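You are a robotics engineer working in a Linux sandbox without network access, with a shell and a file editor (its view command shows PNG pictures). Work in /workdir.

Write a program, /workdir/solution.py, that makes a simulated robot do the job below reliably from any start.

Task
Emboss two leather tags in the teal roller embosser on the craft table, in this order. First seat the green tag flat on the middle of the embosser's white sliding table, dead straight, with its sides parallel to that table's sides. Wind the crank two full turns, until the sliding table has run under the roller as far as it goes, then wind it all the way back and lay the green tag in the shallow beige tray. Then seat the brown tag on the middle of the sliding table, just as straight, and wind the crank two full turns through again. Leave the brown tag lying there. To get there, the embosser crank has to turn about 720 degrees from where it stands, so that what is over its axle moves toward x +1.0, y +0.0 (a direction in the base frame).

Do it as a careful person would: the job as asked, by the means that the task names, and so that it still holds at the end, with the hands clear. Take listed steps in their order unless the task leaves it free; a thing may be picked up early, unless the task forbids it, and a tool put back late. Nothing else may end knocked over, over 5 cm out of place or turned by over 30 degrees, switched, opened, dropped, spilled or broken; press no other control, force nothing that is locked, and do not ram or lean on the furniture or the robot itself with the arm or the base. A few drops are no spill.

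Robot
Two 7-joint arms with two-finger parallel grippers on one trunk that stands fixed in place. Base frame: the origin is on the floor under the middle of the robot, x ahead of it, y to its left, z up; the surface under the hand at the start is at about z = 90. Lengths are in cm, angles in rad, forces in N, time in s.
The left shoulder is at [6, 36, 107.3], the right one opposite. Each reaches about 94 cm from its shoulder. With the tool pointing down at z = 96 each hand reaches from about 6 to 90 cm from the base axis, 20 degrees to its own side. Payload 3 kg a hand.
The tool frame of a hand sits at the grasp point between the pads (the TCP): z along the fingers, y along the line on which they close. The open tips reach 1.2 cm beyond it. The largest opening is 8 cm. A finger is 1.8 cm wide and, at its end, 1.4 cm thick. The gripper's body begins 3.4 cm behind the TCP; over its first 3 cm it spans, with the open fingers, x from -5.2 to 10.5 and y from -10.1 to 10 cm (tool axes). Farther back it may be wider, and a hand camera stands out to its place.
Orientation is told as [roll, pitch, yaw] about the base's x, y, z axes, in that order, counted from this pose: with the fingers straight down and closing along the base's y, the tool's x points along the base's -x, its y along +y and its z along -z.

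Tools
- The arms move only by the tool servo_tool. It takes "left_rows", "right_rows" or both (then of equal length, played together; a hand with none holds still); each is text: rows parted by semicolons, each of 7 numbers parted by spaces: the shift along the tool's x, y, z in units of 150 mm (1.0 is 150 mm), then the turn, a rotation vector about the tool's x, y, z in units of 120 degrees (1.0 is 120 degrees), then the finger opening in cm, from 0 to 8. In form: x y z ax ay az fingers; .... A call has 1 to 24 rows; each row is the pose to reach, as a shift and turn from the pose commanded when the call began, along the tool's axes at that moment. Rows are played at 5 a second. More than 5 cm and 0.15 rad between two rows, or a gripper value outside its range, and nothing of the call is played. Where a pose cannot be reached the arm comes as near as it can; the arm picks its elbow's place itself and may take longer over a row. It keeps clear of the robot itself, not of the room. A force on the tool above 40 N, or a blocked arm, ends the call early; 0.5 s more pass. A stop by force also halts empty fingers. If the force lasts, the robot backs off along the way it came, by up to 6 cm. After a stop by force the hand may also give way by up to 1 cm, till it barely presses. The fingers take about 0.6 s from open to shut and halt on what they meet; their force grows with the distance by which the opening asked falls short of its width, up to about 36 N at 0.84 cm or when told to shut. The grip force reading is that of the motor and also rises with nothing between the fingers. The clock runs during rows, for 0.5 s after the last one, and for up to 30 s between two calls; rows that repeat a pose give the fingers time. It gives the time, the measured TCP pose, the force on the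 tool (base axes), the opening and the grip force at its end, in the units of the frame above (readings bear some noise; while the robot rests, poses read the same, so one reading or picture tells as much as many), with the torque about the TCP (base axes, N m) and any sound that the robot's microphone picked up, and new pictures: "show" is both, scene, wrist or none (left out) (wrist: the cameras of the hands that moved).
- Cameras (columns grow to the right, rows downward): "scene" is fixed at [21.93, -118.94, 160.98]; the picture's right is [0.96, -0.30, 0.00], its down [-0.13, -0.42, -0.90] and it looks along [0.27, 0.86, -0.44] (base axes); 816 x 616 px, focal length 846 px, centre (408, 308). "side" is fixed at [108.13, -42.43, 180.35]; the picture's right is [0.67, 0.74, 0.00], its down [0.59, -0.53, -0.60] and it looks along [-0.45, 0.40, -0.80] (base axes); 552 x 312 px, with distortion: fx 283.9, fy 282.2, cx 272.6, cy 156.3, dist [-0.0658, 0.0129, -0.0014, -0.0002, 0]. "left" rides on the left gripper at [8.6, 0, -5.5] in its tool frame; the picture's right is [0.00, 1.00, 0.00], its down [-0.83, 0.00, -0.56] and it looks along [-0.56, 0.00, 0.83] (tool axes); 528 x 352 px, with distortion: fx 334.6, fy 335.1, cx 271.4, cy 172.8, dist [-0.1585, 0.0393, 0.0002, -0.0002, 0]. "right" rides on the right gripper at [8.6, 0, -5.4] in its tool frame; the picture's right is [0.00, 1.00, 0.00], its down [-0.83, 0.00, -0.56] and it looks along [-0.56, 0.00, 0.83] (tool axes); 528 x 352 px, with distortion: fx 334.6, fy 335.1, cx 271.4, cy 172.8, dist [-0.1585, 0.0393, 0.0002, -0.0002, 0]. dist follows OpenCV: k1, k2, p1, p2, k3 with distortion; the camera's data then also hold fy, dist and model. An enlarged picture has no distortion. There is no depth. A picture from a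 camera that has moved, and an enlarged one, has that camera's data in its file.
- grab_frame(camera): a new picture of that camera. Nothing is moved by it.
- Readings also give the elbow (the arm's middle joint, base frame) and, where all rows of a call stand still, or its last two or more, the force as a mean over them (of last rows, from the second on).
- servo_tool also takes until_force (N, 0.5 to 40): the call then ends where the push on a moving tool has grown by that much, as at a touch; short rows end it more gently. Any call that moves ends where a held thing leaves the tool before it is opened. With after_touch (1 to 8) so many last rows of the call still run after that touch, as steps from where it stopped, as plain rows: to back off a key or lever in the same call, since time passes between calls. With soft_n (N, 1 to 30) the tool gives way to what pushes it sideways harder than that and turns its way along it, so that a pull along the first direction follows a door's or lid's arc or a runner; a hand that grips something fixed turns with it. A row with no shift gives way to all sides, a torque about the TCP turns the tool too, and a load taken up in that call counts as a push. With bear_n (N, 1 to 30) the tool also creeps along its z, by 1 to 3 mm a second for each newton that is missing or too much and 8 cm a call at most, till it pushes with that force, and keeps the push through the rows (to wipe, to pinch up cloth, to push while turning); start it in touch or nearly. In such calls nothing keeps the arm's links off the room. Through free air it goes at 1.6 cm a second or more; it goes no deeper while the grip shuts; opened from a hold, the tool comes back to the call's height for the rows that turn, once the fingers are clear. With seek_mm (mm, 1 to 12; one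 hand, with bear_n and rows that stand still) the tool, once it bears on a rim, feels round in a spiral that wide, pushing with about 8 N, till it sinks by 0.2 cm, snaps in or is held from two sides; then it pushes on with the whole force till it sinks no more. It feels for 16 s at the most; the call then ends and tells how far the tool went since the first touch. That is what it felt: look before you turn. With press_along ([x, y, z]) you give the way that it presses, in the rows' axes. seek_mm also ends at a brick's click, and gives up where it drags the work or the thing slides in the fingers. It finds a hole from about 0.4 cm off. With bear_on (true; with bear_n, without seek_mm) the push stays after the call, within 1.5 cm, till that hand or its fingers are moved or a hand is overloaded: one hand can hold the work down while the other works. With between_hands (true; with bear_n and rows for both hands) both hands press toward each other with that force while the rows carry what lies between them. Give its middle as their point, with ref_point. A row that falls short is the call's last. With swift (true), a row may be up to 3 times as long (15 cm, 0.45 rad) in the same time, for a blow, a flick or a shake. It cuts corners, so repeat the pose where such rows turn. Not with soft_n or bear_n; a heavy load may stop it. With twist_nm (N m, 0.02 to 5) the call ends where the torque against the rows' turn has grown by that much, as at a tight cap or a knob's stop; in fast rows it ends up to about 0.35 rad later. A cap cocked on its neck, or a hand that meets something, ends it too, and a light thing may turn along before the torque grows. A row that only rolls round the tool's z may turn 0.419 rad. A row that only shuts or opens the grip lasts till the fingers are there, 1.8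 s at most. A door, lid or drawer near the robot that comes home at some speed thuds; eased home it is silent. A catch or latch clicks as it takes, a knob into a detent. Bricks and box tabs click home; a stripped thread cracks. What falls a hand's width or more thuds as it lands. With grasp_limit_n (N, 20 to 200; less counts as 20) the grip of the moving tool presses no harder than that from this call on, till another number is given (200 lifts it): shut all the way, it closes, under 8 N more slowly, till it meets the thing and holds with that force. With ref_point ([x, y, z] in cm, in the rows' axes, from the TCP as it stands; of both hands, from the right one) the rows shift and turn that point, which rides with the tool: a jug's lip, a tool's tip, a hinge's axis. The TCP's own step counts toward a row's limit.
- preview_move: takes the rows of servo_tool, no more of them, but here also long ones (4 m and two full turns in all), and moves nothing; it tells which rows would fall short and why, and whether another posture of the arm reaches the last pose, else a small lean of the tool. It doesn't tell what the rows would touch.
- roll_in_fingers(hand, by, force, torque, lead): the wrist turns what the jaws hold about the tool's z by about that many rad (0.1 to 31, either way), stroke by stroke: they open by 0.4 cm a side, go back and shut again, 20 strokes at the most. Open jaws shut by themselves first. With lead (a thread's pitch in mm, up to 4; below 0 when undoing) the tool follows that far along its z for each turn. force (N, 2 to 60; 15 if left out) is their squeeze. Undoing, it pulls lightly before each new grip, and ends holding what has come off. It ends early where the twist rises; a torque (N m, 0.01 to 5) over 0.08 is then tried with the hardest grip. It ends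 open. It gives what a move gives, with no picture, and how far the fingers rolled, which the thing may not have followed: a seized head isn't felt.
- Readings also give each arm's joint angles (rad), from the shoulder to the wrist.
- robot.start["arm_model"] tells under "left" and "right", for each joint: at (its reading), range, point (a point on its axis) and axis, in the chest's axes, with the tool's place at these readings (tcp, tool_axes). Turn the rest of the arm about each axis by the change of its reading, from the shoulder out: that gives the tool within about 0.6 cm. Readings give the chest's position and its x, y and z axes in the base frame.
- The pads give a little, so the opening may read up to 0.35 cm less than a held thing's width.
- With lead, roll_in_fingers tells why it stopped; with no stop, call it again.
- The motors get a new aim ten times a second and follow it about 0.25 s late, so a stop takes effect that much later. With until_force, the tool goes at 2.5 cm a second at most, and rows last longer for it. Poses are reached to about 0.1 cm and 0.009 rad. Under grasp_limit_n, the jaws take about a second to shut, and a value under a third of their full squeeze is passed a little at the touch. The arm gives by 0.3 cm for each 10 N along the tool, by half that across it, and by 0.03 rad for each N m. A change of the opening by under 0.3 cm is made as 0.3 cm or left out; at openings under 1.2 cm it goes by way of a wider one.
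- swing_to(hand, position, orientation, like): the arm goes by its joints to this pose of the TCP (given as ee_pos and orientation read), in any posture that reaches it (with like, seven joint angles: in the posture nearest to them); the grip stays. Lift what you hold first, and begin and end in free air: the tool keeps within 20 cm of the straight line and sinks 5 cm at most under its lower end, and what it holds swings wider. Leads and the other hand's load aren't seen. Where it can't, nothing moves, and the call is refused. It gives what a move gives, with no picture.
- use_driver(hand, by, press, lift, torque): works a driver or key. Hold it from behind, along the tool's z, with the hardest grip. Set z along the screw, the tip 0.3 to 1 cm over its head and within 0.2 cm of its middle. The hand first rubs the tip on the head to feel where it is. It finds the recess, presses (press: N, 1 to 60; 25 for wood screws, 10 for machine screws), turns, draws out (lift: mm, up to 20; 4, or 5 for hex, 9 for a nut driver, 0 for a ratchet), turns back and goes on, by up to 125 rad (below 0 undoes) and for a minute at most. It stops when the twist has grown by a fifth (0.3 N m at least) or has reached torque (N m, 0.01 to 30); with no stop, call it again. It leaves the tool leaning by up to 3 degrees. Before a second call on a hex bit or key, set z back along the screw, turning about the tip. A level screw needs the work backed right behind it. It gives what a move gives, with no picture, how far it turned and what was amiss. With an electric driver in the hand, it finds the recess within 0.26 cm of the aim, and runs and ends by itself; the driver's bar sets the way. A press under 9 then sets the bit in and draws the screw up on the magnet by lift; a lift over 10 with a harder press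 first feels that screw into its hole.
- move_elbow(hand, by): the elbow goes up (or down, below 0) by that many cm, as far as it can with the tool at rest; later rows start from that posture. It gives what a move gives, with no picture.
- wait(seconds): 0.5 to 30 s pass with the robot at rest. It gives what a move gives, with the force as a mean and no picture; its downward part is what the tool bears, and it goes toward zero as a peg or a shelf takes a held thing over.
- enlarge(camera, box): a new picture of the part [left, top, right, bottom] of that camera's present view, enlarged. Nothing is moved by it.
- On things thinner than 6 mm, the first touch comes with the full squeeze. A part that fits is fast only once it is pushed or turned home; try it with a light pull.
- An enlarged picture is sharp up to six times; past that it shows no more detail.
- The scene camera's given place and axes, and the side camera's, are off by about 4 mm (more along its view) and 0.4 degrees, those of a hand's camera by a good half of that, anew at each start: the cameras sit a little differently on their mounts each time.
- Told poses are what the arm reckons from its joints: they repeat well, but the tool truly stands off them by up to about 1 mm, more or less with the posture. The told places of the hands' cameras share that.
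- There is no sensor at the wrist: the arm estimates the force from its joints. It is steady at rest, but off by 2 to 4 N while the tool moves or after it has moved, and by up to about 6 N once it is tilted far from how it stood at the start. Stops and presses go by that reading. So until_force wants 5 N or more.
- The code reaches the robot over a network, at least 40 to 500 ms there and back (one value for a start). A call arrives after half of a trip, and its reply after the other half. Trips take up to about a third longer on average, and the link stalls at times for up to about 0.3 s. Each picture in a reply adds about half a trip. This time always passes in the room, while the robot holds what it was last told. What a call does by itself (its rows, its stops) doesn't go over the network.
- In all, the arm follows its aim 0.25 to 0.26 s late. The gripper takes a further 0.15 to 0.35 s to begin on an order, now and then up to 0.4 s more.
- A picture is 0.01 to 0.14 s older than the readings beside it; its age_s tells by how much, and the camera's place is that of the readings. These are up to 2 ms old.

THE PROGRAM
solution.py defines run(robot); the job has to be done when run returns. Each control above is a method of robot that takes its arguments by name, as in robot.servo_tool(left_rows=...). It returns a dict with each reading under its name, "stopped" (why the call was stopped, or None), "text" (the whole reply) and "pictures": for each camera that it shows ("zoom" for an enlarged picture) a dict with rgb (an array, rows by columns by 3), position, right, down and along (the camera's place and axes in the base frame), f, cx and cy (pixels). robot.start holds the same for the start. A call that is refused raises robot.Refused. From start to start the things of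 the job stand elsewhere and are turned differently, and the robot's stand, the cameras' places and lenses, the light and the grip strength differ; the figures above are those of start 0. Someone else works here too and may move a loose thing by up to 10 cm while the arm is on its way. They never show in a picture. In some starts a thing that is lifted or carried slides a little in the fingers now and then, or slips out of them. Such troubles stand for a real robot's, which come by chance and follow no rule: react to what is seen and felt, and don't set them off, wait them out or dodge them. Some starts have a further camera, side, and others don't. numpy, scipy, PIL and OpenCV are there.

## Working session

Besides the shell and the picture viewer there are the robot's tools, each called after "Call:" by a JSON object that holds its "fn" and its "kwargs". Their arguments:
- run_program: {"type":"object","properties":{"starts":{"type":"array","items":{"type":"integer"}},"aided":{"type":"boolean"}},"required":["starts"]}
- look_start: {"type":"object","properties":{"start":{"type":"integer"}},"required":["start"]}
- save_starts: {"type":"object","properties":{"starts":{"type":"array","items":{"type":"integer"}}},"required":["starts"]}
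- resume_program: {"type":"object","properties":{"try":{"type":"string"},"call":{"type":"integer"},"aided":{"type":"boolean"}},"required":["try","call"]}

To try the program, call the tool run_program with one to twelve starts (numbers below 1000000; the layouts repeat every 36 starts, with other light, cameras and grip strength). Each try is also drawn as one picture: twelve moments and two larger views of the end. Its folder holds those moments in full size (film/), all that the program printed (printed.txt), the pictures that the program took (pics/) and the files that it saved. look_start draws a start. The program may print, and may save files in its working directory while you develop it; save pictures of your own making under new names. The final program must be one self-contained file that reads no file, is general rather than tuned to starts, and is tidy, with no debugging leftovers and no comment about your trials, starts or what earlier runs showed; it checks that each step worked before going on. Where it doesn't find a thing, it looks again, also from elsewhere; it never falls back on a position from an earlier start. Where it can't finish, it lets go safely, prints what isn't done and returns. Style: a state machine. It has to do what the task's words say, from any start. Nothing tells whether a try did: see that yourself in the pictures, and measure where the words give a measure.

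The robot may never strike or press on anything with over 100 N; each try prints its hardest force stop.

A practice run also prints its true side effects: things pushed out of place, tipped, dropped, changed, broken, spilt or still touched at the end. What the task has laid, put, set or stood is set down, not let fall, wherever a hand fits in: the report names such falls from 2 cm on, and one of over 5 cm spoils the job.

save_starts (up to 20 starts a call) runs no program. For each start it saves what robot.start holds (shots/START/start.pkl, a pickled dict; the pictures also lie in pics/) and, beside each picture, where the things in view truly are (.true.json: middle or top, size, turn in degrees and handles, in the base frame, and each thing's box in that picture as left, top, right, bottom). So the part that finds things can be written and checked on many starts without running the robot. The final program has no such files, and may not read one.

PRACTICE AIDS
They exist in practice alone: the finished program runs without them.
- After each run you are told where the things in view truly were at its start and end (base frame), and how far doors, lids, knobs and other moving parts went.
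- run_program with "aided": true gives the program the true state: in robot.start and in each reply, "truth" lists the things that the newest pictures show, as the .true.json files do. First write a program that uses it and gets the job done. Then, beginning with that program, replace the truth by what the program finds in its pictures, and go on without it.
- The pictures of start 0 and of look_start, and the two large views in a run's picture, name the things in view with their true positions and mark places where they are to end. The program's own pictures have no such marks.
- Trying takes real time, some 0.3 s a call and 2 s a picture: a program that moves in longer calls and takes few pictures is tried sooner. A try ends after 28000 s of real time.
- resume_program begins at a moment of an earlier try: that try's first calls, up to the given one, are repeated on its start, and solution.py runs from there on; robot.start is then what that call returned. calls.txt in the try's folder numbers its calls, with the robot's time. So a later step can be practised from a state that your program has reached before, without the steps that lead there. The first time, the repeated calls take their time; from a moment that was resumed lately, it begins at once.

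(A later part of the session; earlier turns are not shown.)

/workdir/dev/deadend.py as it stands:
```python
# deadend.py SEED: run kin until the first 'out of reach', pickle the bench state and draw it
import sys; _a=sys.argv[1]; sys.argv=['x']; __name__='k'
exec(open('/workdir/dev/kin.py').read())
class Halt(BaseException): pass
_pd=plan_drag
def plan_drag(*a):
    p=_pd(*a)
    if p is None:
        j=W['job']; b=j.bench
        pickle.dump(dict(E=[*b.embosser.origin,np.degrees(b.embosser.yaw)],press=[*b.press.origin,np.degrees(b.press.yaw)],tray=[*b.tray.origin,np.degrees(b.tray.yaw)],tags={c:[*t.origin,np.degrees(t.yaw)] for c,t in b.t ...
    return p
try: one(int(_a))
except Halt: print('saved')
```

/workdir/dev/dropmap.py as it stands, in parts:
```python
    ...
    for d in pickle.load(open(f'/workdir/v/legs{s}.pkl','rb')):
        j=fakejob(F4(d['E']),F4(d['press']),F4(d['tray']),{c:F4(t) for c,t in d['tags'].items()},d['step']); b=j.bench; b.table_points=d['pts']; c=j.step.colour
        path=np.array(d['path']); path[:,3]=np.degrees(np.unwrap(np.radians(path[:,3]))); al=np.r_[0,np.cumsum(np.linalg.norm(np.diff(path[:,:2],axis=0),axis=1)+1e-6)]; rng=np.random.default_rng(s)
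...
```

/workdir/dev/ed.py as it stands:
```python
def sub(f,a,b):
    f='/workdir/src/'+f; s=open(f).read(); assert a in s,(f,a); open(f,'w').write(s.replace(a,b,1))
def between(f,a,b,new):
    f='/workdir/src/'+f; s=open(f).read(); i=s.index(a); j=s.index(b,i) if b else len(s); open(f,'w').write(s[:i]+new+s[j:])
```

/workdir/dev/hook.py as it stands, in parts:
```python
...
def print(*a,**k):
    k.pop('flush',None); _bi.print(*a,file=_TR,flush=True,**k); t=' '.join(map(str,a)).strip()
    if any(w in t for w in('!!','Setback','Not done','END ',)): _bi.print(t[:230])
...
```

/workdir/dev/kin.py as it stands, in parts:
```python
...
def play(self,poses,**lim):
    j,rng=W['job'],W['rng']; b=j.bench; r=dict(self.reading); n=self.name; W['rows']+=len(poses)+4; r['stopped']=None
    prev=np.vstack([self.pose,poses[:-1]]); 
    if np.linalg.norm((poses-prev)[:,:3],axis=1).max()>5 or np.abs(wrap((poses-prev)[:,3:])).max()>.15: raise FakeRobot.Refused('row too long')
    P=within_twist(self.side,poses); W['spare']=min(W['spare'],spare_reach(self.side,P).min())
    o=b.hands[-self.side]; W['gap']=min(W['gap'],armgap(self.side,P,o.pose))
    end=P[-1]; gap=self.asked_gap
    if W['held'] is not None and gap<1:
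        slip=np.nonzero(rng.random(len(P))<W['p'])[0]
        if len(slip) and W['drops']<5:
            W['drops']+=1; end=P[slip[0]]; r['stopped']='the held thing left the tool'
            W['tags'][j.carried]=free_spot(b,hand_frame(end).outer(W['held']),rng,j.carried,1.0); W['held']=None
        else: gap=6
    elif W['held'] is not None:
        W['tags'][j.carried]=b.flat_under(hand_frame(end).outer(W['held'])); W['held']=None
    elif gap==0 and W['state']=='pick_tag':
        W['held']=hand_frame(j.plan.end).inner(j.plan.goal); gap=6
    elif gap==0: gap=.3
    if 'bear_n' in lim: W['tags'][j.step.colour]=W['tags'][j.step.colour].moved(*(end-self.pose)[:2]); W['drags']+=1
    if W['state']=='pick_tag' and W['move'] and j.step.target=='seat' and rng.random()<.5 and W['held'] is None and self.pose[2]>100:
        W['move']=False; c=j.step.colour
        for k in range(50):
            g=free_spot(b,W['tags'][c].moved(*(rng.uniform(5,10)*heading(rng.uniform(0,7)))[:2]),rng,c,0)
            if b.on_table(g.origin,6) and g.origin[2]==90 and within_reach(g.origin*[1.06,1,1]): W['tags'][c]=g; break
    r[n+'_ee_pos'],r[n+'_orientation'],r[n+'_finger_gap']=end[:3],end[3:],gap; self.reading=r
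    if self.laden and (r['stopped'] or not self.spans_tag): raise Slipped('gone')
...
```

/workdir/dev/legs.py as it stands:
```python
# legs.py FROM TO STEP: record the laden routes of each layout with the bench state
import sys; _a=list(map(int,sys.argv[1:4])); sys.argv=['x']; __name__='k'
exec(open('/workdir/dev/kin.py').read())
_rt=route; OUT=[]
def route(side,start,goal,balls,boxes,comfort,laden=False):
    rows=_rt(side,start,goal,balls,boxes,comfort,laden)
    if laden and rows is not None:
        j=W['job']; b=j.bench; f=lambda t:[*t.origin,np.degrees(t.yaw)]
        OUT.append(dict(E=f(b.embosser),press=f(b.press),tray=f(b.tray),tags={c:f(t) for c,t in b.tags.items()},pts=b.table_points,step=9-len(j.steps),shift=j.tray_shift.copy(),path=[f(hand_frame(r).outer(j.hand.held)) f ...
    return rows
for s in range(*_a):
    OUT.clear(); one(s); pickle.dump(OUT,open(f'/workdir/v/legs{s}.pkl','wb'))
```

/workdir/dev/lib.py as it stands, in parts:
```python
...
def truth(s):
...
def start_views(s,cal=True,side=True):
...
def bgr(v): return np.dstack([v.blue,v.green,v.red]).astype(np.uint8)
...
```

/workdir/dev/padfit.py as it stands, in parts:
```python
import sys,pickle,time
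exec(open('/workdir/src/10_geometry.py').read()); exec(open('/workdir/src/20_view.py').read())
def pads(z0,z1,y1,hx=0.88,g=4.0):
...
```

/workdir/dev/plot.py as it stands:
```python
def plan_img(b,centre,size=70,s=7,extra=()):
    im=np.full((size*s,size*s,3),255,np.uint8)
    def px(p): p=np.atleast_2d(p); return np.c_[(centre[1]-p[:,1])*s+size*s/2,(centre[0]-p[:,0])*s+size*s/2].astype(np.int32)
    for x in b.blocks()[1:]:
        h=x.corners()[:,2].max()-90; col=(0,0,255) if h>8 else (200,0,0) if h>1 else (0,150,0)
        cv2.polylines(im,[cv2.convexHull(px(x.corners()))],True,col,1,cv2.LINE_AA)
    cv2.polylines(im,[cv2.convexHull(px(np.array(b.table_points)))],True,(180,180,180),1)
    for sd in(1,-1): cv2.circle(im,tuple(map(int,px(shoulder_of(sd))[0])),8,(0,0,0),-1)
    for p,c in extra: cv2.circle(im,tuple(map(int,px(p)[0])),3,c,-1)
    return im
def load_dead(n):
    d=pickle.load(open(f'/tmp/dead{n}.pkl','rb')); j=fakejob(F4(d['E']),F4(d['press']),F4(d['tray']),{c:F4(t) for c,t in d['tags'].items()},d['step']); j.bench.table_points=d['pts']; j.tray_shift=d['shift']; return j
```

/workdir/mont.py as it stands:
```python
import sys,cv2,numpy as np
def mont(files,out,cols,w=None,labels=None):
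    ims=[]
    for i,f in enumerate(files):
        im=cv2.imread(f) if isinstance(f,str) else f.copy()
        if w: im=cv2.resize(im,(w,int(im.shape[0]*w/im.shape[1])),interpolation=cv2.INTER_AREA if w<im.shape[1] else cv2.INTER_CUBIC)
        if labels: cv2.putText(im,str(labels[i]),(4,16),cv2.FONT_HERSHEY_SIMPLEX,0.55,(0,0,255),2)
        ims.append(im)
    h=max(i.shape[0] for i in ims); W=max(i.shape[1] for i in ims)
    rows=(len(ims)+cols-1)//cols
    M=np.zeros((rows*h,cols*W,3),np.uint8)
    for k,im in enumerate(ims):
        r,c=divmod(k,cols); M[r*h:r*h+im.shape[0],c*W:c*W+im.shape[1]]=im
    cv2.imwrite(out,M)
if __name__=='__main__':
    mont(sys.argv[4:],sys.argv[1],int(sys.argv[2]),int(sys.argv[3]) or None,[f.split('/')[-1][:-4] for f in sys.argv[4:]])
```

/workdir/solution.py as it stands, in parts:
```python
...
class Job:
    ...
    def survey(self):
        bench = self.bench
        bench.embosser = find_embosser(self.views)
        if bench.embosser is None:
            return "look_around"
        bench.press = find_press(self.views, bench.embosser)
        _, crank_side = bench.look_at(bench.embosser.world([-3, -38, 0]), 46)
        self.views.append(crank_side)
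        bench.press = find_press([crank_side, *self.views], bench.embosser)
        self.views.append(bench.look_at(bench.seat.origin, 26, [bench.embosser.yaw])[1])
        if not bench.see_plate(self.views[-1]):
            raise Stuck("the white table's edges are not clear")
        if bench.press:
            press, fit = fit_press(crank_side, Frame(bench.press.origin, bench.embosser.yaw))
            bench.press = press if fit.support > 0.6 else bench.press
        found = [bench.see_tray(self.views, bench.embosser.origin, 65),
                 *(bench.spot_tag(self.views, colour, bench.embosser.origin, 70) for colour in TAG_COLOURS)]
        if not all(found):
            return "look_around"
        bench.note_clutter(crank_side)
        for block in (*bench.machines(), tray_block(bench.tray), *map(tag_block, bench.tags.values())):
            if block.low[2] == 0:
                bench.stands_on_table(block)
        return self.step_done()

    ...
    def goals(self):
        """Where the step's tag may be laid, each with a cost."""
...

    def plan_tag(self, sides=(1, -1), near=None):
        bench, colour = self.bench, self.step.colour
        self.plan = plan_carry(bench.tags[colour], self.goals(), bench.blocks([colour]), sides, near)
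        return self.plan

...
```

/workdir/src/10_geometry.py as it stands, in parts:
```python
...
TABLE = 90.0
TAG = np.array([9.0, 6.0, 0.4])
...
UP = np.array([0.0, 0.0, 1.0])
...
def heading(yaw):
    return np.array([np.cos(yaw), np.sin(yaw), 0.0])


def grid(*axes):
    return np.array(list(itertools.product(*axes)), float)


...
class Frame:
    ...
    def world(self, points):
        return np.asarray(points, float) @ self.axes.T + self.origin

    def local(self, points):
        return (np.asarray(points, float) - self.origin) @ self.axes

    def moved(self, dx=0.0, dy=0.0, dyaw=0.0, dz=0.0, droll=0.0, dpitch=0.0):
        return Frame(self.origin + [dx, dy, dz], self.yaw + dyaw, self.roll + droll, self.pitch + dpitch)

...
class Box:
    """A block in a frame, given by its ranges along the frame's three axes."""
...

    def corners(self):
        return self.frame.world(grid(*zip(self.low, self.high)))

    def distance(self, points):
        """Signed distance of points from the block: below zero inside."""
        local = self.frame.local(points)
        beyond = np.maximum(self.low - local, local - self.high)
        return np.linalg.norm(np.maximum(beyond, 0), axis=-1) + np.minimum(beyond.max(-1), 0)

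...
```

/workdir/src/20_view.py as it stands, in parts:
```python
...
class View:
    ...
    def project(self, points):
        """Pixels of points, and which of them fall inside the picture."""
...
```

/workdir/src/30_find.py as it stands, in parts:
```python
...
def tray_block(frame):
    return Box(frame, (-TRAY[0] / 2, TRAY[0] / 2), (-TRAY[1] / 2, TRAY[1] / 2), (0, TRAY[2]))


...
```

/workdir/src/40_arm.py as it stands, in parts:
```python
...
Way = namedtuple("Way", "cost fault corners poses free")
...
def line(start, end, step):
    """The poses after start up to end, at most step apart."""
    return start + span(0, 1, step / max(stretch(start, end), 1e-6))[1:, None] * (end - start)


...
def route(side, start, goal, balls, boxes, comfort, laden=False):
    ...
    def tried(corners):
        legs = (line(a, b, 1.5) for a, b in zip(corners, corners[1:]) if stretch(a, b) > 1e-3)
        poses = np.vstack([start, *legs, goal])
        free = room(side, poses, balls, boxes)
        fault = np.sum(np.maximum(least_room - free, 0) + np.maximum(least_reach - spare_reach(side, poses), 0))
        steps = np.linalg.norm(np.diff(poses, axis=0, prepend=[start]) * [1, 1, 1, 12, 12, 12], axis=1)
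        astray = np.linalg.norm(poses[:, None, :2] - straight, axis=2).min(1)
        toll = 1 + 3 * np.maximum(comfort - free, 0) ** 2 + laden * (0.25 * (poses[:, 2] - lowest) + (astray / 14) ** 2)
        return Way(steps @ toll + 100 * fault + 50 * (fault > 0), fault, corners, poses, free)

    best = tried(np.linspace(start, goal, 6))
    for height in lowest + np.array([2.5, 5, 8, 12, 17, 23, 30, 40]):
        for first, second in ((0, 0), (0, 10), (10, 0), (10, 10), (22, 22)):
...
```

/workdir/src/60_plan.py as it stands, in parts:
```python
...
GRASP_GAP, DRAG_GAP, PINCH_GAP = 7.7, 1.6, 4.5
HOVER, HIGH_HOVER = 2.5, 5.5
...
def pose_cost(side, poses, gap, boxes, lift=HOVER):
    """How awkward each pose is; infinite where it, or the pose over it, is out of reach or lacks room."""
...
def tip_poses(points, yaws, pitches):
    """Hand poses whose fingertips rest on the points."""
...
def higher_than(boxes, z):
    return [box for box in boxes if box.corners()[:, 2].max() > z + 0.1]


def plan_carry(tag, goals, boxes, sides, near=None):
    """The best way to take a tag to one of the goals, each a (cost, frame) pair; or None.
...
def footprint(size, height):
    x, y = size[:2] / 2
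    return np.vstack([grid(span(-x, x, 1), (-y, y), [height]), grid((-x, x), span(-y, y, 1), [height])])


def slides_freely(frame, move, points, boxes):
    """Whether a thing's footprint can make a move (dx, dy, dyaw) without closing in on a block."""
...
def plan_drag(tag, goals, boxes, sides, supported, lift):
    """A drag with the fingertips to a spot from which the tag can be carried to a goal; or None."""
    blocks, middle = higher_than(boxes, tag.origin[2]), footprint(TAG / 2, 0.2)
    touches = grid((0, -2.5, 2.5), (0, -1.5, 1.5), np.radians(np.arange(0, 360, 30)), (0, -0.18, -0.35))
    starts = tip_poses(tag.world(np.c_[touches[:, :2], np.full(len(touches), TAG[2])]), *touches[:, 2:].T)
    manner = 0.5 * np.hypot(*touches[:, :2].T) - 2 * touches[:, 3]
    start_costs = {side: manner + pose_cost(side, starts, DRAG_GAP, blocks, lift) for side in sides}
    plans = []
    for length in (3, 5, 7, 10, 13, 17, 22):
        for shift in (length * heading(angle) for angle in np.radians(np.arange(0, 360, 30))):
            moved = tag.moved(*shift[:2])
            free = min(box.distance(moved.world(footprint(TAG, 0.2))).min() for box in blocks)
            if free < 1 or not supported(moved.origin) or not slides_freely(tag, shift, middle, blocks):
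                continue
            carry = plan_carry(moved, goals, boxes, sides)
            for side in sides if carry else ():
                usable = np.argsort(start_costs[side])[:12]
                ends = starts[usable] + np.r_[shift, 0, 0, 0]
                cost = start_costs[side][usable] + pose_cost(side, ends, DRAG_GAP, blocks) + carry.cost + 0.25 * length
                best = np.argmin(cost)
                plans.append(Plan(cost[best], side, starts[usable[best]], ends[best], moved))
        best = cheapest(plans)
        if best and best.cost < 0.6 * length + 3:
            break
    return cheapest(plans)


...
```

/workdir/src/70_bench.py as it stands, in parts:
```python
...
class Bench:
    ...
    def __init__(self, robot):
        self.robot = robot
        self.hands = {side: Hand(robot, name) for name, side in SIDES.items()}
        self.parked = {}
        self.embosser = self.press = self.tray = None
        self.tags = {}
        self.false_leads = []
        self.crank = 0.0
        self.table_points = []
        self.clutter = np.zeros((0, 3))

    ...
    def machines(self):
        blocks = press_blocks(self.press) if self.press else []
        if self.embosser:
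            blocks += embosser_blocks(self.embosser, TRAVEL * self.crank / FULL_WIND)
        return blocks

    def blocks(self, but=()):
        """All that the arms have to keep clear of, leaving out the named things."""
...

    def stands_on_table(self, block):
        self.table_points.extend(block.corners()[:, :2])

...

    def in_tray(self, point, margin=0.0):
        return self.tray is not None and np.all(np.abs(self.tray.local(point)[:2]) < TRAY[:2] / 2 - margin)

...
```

View /workdir/v/dead.png

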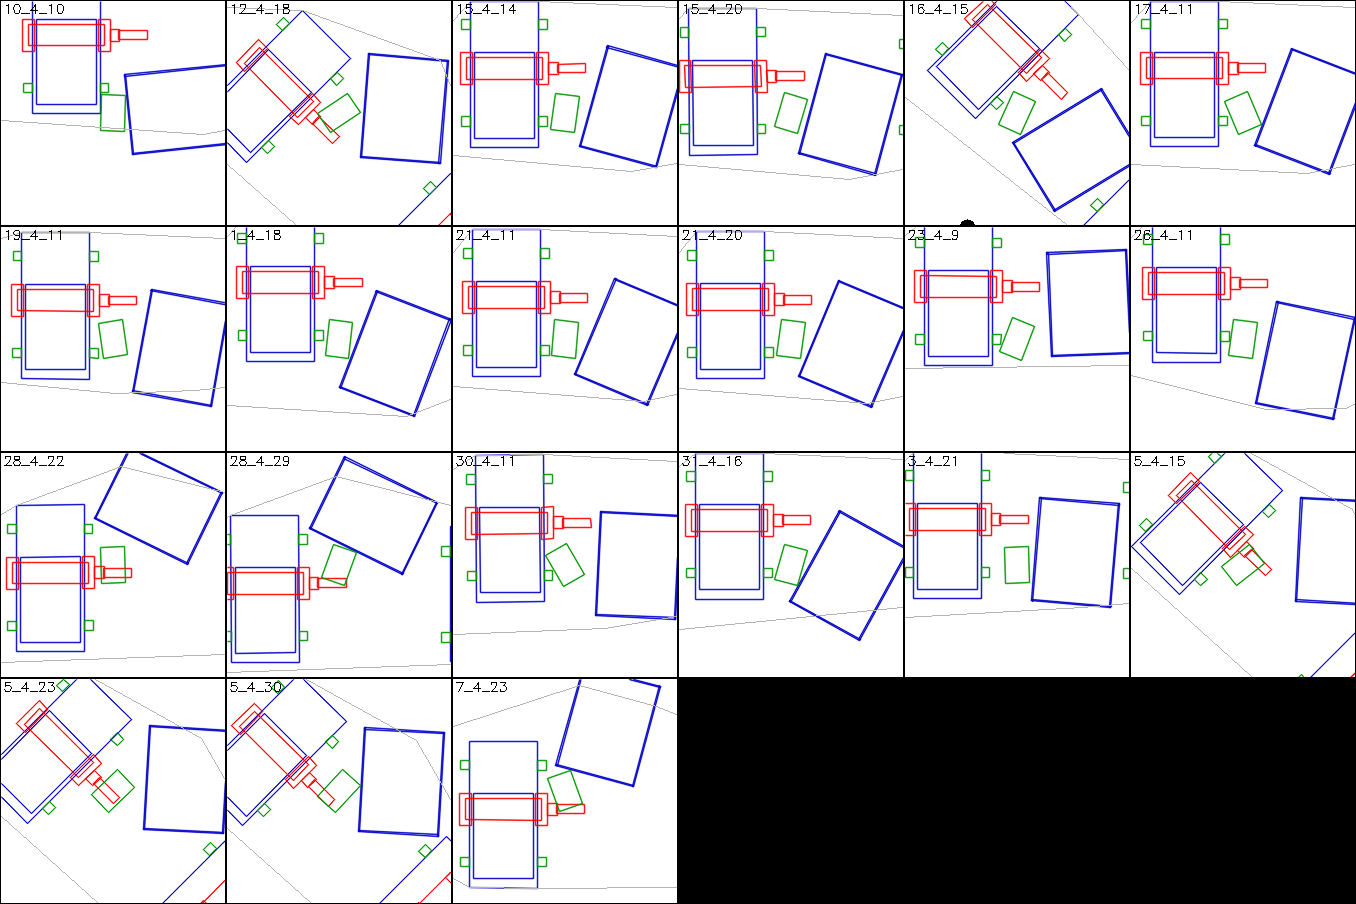

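```bash
cd /workdir && export OMP_NUM_THREADS=1 OPENBLAS_NUM_THREADS=1; cat > /tmp/d2.py <<'E'
exec(open('/workdir/dev/lib.py').read()); exec(open('/workdir/dev/plot.py').read())
for f in sorted(glob.glob('/tmp/dead*_*.pkl')):
    n=f[9:-4]; j=load_dead(n); b=j.bench; tag=b.tags['green']; boxes=b.blocks(['green']); blocks=higher_than(boxes,tag.origin[2])
    out=[]
    for touches in (grid((0, -2.5, 2.5), (0, -1.5, 1.5), np.radians(np.arange(0, 360, 30)), (0, -0.18, -0.35)),grid((0, -2,2,-3.5, 3.5), (0, -2, 2), np.radians(np.arange(0, 360, 15)), (0, -0.18, -0.35,-.55,-.75))):
        starts = tip_poses(tag.world(np.c_[touches[:, :2], np.full(len(touches), TAG[2])]), *touches[:, 2:].T)
        out.append(int(sum(np.isfinite(pose_cost(sd,starts,DRAG_GAP,blocks)).sum() for sd in(1,-1))))
    nt=plan_drag(tag,j.goals(),b.blocks(['green','tray']),(1,-1),b.on_table,HOVER)
    print(n,b.embosser.local(tag.origin).round(0)[:2],'in tray' if b.in_tray(tag.origin) else '',out,'without tray',None if nt is None else b.embosser.local(nt.goal.origin).round(0)[:2])
E
python /tmp/d2.py | paste - -
```

```text
10_4_10 [-19. -12.]  [10, 39] without tray [-22. -13.]	10_4_13 [-21. -12.]  [24, 62] without tray [-24. -14.]
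12_4_18 [  5. -16.]  [0, 0] without tray [  2. -29.]	12_4_22 [  6. -14.]  [0, 0] without tray None
15_4_14 [-11. -15.]  [4, 22] without tray [-11. -20.]	15_4_17 [-10. -17.]  [7, 21] without tray [-10. -22.]
15_4_20 [ -9. -17.]  [5, 15] without tray [-12. -21.]	16_4_12 [-12. -15.]  [2, 1] without tray [-10. -22.]
16_4_15 [-11. -15.]  [0, 2] without tray [-10. -22.]	16_4_18 [-10. -16.]  [3, 5] without tray [ -8. -23.]
17_4_11 [-11. -15.]  [5, 13] without tray [-11. -20.]	17_4_14 [-12. -15.]  [5, 19] without tray [-12. -20.]
19_4_11 [-10. -14.]  [0, 10] without tray [-10. -19.]	1_4_13 [-14. -14.]  [9, 34] without tray [-14. -19.]
1_4_18 [-14. -15.]  [9, 28] without tray [-14. -20.]	20_4_16 [-12. -16.]  [12, 36] without tray [-14. -20.]
21_4_11 [-10. -15.]  [2, 10] without tray [-10. -20.]	21_4_17 [-10. -16.]  [4, 16] without tray [-13. -20.]
21_4_20 [-10. -15.]  [4, 11] without tray [-12. -19.]	23_4_13 [-10. -14.]  [0, 5] without tray [-10. -19.]
23_4_9 [-13. -15.]  [8, 47] without tray [-13. -20.]	24_4_22 [ -9. -19.]  [10, 34] without tray [-11. -20.]
26_4_11 [-14. -14.]  [6, 31] without tray [-14. -19.]	26_4_14 [-14. -15.]  [14, 55] without tray [-14. -20.]
28_4_22 [  2. -16.]  [0, 13] without tray None	28_4_25 [  3. -19.]  [0, 21] without tray [ -6. -24.]
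28_4_29 [  5. -18.]  [0, 0] without tray [  5. -28.]	2_4_24 [ -7. -19.]  [12, 39] without tray [ -6. -22.]
30_4_11 [-11. -14.]  [0, 12] without tray [-11. -19.]	31_4_13 [-12. -14.]  [3, 8] without tray [-12. -19.]
31_4_16 [-11. -15.]  [5, 18] without tray [-14. -20.]	31_4_19 [-10. -15.]  [6, 12] without tray [-12. -20.]
3_4_21 [-11. -17.]  [19, 40] without tray [-13. -20.]	5_4_11 [ -7. -14.]  [0, 29] without tray None
5_4_15 [ -3. -15.]  [0, 16] without tray None	5_4_19 [ -3. -15.]  [0, 18] without tray None
5_4_23 [  1. -18.]  [0, 4] without tray [ -1. -28.]	5_4_26 [  3. -20.]  [0, 0] without tray [ -1. -25.]
5_4_30 [  3. -19.]  [1, 0] without tray [ -4. -27.]	7_4_19 [  3. -15.]  [0, 11] without tray None
7_4_23 [  5. -15.]  [0, 2] without tray [ -2. -27.]	7_4_27 [  4. -18.]  [0, 6] without tray [ -2. -29.]
```

```bash
cd /workdir && export OMP_NUM_THREADS=1 OPENBLAS_NUM_THREADS=1; cat > /tmp/d3.py <<'E'
exec(open('/workdir/dev/lib.py').read())
import collections
names=collections.Counter()
for f in glob.glob('/workdir/shots/[0-9]/pics/*.true.json'):
    for t in json.load(open(f))['things']: names[t['name']]+=1
print(names)
ims=[]
for s in (1,5,10,15,16,21,26,31):
    T=truth(s); V=start_views(s); E=T['E']
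    u,v=np.meshgrid(np.arange(30,-45,-.25),np.arange(45,-75,-.4),indexing='ij'); P=E.world(np.dstack([u,v,0*u]))
    vw=V['side']; px,ok=vw.project(P); im=cv2.remap(bgr(vw),px.astype(np.float32),None,cv2.INTER_LINEAR)*ok[...,None].astype(np.uint8)
    for k in(-20,-25,-30,-35): y=int((30-k)*4); cv2.line(im,(0,y),(20,y),(0,0,255)); cv2.putText(im,str(k),(22,y+4),0,.4,(0,0,255))
    cv2.putText(im,str(s),(2,14),0,.5,(255,0,0),2); ims.append(im)
cv2.imwrite('/workdir/v/edge.png',np.vstack([np.hstack(ims[:4]),np.hstack(ims[4:])]))
E
python /tmp/d3.py
```

```text
Counter({'leather tag': 80, 'embosser table': 80, 'finished work tray': 76, 'embosser crank': 40, 'embosser yoke': 40, 'embosser roller': 40, 'badge press lever': 28, 'badge press ram': 24})
```

View /workdir/v/edge.png

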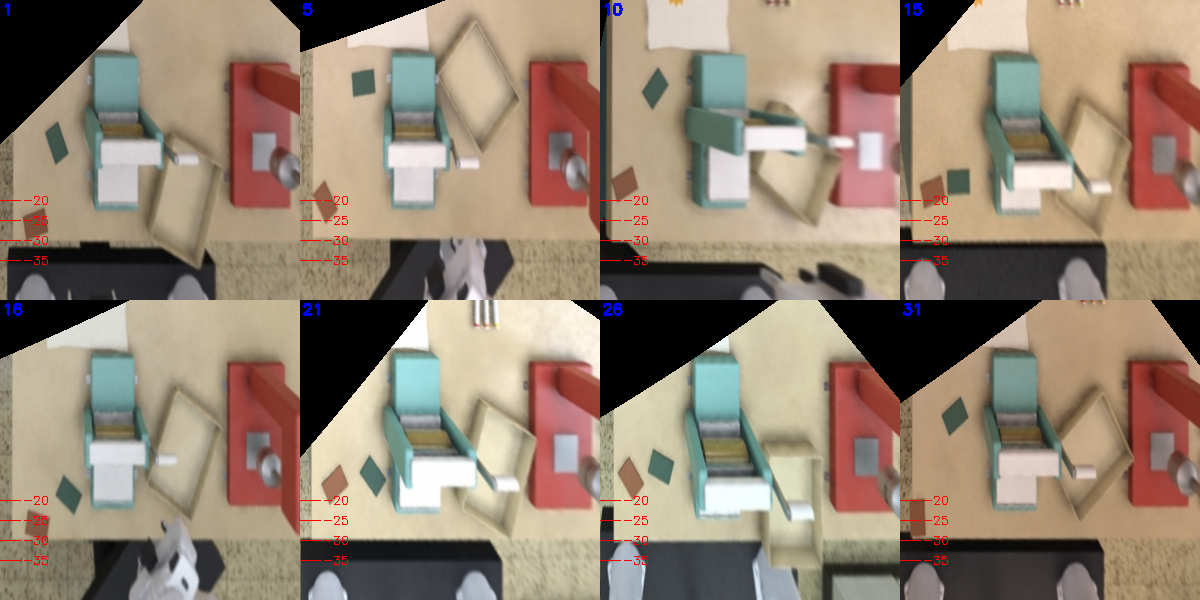

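```bash
cd /workdir && export OMP_NUM_THREADS=1 OPENBLAS_NUM_THREADS=1; cp -r src v/src_run019plus; cat > /tmp/e.py <<'E'
exec(open('/workdir/dev/ed.py').read())
sub('10_geometry.py','''    def corners(self):
        return self.frame.world(grid(*zip(self.low, self.high)))
''','''    def corners(self, margin=0.0):
        return self.frame.world(grid(*zip(self.low - margin, self.high + margin)))
''')
between('70_bench.py','    def stands_on_table(','    def in_tray(','''    def note_table(self):
        """Notes where the table is sure to be: among the things that stand on it, and close round the machines."""
        points = [block.corners(4.5) for block in self.machines() if block.low[2] == 0]
        points += [tray_block(self.tray).corners(-3.0), *(tag.origin for tag in self.tags.values())]
        self.table = cv2.convexHull(np.vstack(points)[:, :2].astype(np.float32))

    def on_table(self, point):
        return cv2.pointPolygonTest(self.table, (float(point[0]), float(point[1])), False) >= 0

''')
sub('70_bench.py','''        self.embosser = self.press = self.tray = None
''','''        self.table = self.embosser = self.press = self.tray = None
''')
sub('70_bench.py','''        self.table_points = []
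''','')
sub('80_job.py','''        for block in (*bench.machines(), tray_block(bench.tray), *map(tag_block, bench.tags.values())):
            if block.low[2] == 0:
                bench.stands_on_table(block)
''','''        bench.note_table()
''')
sub('80_job.py','''(1, -1),
                          lambda point: bench.on_table(point, 6.0))''','''(1, -1), bench.on_table)''')
sub('60_plan.py','''    touches = grid((0, -2.5, 2.5), (0, -1.5, 1.5), np.radians(np.arange(0, 360, 30)), (0, -0.18, -0.35))
''','''    touches = grid((0, -2, 2, -3.3, 3.3), (0, -1.6, 1.6), np.radians(np.arange(0, 360, 15)), (0, -0.18, -0.35, -0.55))
''')
sub('40_arm.py','''        toll = 1 + 3 * np.maximum(comfort - free, 0) ** 2 + laden * (0.25 * (poses[:, 2] - lowest) + (astray / 14) ** 2)
        return Way(''','''        toll = 1 + 3 * np.maximum(comfort - free, 0) ** 2
        if laden:
            beside = np.min([box.distance(poses[:, :3] * [1, 1, 0] + (TABLE + 15) * UP) for box in boxes], 0)
            toll += 0.25 * (poses[:, 2] - lowest) + (astray / 14) ** 2 + 2 * np.maximum(8.5 - beside, 0)
        return Way(''')
E
python /tmp/e.py; sed -i 's/b.on_table(g.origin,6)/cv2.pointPolygonTest(b.table,tuple(map(float,g.origin[:2])),True)>-5/' dev/kin.py; sed -i 's/pts=b.table_points/pts=b.table/' dev/legs.py dev/deadend.py; sed -i "s/b.table_points=d\['pts'\]/b.table=d['pts']/" dev/dropmap.py;  sed -i "s/j.bench.table_points=d\['pts'\]/j.bench.table=d['pts']/; s/np.array(b.table_points)/b.table[:,0]/" dev/plot.py; (python dev/legs.py 0 36 2 > /tmp/l0.txt 2>&1 &); timeout 560 python dev/legs.py 1 36 2 > /tmp/l1.txt 2>&1; sleep 10; sort -n /tmp/l0.txt /tmp/l1.txt
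```

```text
0 0 ok drops 0 drags 0 slides 2 rows 1424 spare 2.1 gap 31.0 tray 0.0 0 cpu 25 
1 1 ok drops 0 drags 0 slides 2 rows 1485 spare 2.4 gap 15.6 tray 0.0 0 cpu 27 
2 2 FAIL drops 0 drags 0 slides 0 rows 140 spare 0.2 gap 18.6 tray 0.0 0 cpu 4 {"Setback in drag_tag: the green tag is out of the hands' reach": 6}
3 3 ok drops 0 drags 0 slides 2 rows 1571 spare 2.7 gap 16.5 tray 0.0 0 cpu 28 
4 4 ok drops 0 drags 0 slides 2 rows 1395 spare 2.6 gap 18.8 tray 0.0 12 cpu 22 
5 5 ok drops 0 drags 2 slides 2 rows 1627 spare -0.2 gap 18.8 tray 0.0 -12 cpu 34 
6 6 ok drops 0 drags 0 slides 2 rows 1538 spare 2.5 gap 25.7 tray 1.0 0 cpu 26 
7 7 ok drops 0 drags 0 slides 2 rows 1463 spare -0.1 gap 27.8 tray 0.0 0 cpu 29 
8 8 ok drops 0 drags 0 slides 4 rows 1575 spare 1.1 gap 19.6 tray 1.0 0 cpu 23 
9 9 ok drops 0 drags 0 slides 2 rows 1539 spare 2.6 gap 12.5 tray 0.0 0 cpu 25 
10 10 ok drops 0 drags 0 slides 2 rows 1476 spare 2.2 gap 25.8 tray 0.0 0 cpu 24 
11 11 ok drops 0 drags 0 slides 2 rows 1578 spare 0.7 gap 16.0 tray 0.0 0 cpu 31 
12 12 ok drops 0 drags 2 slides 2 rows 1544 spare 0.0 gap 18.5 tray 0.0 0 cpu 24 
13 13 ok drops 0 drags 0 slides 2 rows 1422 spare 0.0 gap 30.3 tray 1.0 0 cpu 21 
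14 14 ok drops 0 drags 0 slides 2 rows 1402 spare 2.0 gap 18.6 tray 0.0 0 cpu 25 
15 15 ok drops 0 drags 0 slides 2 rows 1476 spare 1.8 gap 9.8 tray 0.0 0 cpu 24 
16 16 ok drops 0 drags 0 slides 2 rows 1459 spare 0.8 gap 17.2 tray 0.0 0 cpu 33 
17 17 ok drops 0 drags 0 slides 2 rows 1377 spare 2.4 gap 12.2 tray 0.0 0 cpu 23 
18 18 ok drops 0 drags 0 slides 2 rows 1474 spare -0.2 gap 21.6 tray 2.8 0 cpu 26 
19 19 ok drops 0 drags 0 slides 2 rows 1556 spare 1.9 gap 14.0 tray 0.0 0 cpu 24 
20 20 ok drops 0 drags 0 slides 2 rows 1423 spare 1.3 gap 26.3 tray 0.0 0 cpu 23 
21 21 ok drops 0 drags 0 slides 2 rows 1394 spare 4.0 gap 26.2 tray 0.0 0 cpu 25 
22 22 ok drops 0 drags 0 slides 0 rows 1249 spare 0.7 gap 27.1 tray 0.0 0 cpu 26 
23 23 ok drops 0 drags 0 slides 1 rows 1324 spare 2.6 gap 24.3 tray 0.0 -12 cpu 21 {'Setback in return_tray: the tray cannot be slid': 1}
24 24 ok drops 0 drags 0 slides 2 rows 1561 spare 2.6 gap 16.0 tray 0.0 0 cpu 28 
25 25 ok drops 0 drags 0 slides 2 rows 1443 spare 2.1 gap 30.9 tray 0.0 0 cpu 22 
26 26 ok drops 0 drags 0 slides 2 rows 1410 spare 2.6 gap 16.6 tray 0.0 0 cpu 23 
27 27 ok drops 0 drags 0 slides 2 rows 1524 spare -0.2 gap 18.7 tray 1.0 0 cpu 28 
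28 28 ok drops 0 drags 0 slides 3 rows 1549 spare 0.4 gap 18.4 tray 2.0 0 cpu 27 
29 29 ok drops 0 drags 1 slides 2 rows 1621 spare -0.3 gap 21.7 tray 1.0 0 cpu 36 
30 30 ok drops 0 drags 0 slides 2 rows 1420 spare 0.1 gap 26.2 tray 0.0 0 cpu 23 
31 31 ok drops 0 drags 0 slides 2 rows 1437 spare 2.7 gap 26.9 tray 0.0 0 cpu 23 
32 32 ok drops 0 drags 0 slides 2 rows 1400 spare 1.9 gap 14.0 tray 1.4 0 cpu 27 
33 33 ok drops 0 drags 0 slides 2 rows 1405 spare 2.5 gap 25.9 tray 1.0 0 cpu 22 
34 34 ok drops 0 drags 0 slides 2 rows 1423 spare -0.0 gap 25.8 tray 1.0 0 cpu 31 
35 35 ok drops 0 drags 0 slides 2 rows 1490 spare 2.9 gap 25.6 tray 1.0 0 cpu 27 
```

```bash
cd /workdir && export OMP_NUM_THREADS=1 OPENBLAS_NUM_THREADS=1; cat > /tmp/e.py <<'E'
exec(open('/workdir/dev/ed.py').read())
between('70_bench.py','    def note_table(','    def in_tray(','''    def note_table(self):
        """Notes where the table is sure to be: among the things that stand on it, and close round the machines."""
        points = [block.corners(7.0) for block in self.machines() if block.low[2] == 0]
        points += [block.corners() for block in (tray_block(self.tray), *map(tag_block, self.tags.values()))]
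        local = self.embosser.local(np.vstack(points))
        self.table = Box(self.embosser, *zip(local.min(0), local.max(0)))

    def on_table(self, point, margin=2.5):
        place = self.table.frame.local(point)
        return np.all(np.minimum(place - self.table.low, self.table.high - place)[:2] > margin)

''')
sub('80_job.py','''(1, -1), bench.on_table)''','''(1, -1),
                          lambda point: bench.on_table(point, 7.0))''')
E
python /tmp/e.py; sed -i 's/cv2.pointPolygonTest(b.table,tuple(map(float,g.origin\[:2\])),True)>-5/b.on_table(g.origin,-2)/' dev/kin.py; sed -i 's/pts=b.table/pts=[b.table.low,b.table.high]/' dev/legs.py dev/deadend.py; sed -i "s/b.table=d\['pts'\]/b.table=Box(b.embosser,*zip(*d['pts']))/" dev/dropmap.py;  sed -i "s/j.bench.table=d\['pts'\]/j.bench.table=Box(j.bench.embosser,*zip(*d['pts']))/; s/b.table\[:,0\]/b.table.corners()/" dev/plot.py; (python dev/legs.py 0 36 2 > /tmp/l0.txt 2>&1 &); timeout 570 python dev/legs.py 1 36 2 > /tmp/l1.txt 2>&1; sleep 5; sort -n /tmp/l0.txt /tmp/l1.txt | grep -v "drags 0 slides 2.*cpu [0-9]* $"; cat /tmp/l0.txt /tmp/l1.txt | wc -l
```

```text
2 2 ok drops 0 drags 1 slides 2 rows 1571 spare 0.6 gap 18.6 tray 0.0 0 cpu 29 
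5 5 ok drops 0 drags 1 slides 2 rows 1585 spare -0.1 gap 18.8 tray 0.0 -12 cpu 34 
6 6 ok drops 0 drags 0 slides 3 rows 1637 spare 2.5 gap 25.7 tray 1.0 0 cpu 27 
8 8 ok drops 0 drags 0 slides 4 rows 1575 spare 1.1 gap 19.6 tray 1.0 0 cpu 22 
12 12 ok drops 0 drags 2 slides 2 rows 1544 spare 0.0 gap 18.5 tray 0.0 0 cpu 25 
18 18 FAIL drops 0 drags 0 slides 2 rows 1577 spare 0.7 gap 21.6 tray 0.0 -25 cpu 26 {'Setback in return_tray: the tray cannot be slid': 6}
22 22 ok drops 0 drags 0 slides 0 rows 1249 spare 0.7 gap 27.1 tray 0.0 0 cpu 25 
23 23 ok drops 0 drags 0 slides 1 rows 1324 spare 2.6 gap 24.3 tray 0.0 -12 cpu 22 {'Setback in return_tray: the tray cannot be slid': 1}
28 28 ok drops 0 drags 0 slides 3 rows 1549 spare 0.4 gap 18.4 tray 2.0 0 cpu 28 
29 29 ok drops 0 drags 1 slides 2 rows 1621 spare -0.3 gap 21.7 tray 1.0 0 cpu 34 
36
```

```bash
cd /workdir && export OMP_NUM_THREADS=1 OPENBLAS_NUM_THREADS=1; rm -f /tmp/dead*_*.pkl; (python dev/dropmap.py 0 36 2 > /tmp/m0.txt 2>&1 &); timeout 570 python dev/dropmap.py 1 36 2 > /tmp/m1.txt 2>&1; sort -n /tmp/m0.txt /tmp/m1.txt
```

```text
0  seat:..... tray:...ddXXdd. seat:...d.
1  seat:...d. tray:....XdXdd. seat:.....
2  seat:...d. tray:..dddd.... seat:.....
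3  seat:...d. tray:...dddXdd. seat:...d.
4  seat:..d.. tray:.....d.... seat:...d.
5  seat:..... tray:.dd.....d. seat:..dd.
6  seat:..d.. tray:...dXXXdd. seat:..dd.
7  seat:.d.d. tray:.dd....ddd seat:...d.
8  seat:.dd.. tray:....d.d... seat:...d.
9  seat:...d. tray:.....ddd.. seat:.....
10  seat:..... tray:...XXdd... seat:.....
11  seat:..... tray:..dd.dd... seat:..dd.
12  seat:..d.. tray:.d........ seat:..d..
13  seat:.d... tray:...dddd.d. seat:..d..
14  seat:..... tray:.....d.d.. seat:..d..
15  seat:..d.. tray:...dXXXdd. seat:...d.
16  seat:..... tray:...XXX.dd. seat:..dd.
17  seat:..d.. tray:...XXXddd. seat:..dd.
18  seat:..d.. tray:.dd....... seat:..dd.
19  seat:...d. tray:...ddddddd seat:...d.
20  seat:..... tray:...dXddddd seat:.....
21  seat:..... tray:...XXXXdd. seat:.....
22  seat:..... tray:..dd...... seat:.....
23  seat:....d tray:..ddddddd. seat:..d.d
24  seat:..... tray:..ddddddd. seat:..d..
25  seat:..d.. tray:...d...d.. seat:..d..
26  seat:..d.. tray:...XXddd.d seat:..d..
27  seat:...d. tray:..dd...... seat:...d.
28  seat:...d. tray:..d.....d. seat:...d.
29  seat:..... tray:..dd...... seat:...d.
30  seat:...d. tray:...ddddXd. seat:..d..
31  seat:..d.. tray:....XdXd.. seat:...d.
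32  seat:..... tray:......d... seat:.....
33  seat:d.... tray:...ddXXdd. seat:..d..
34  seat:.d.d. tray:...d...... seat:..d..
35  seat:...d. tray:..dd...d.. seat:.....
```

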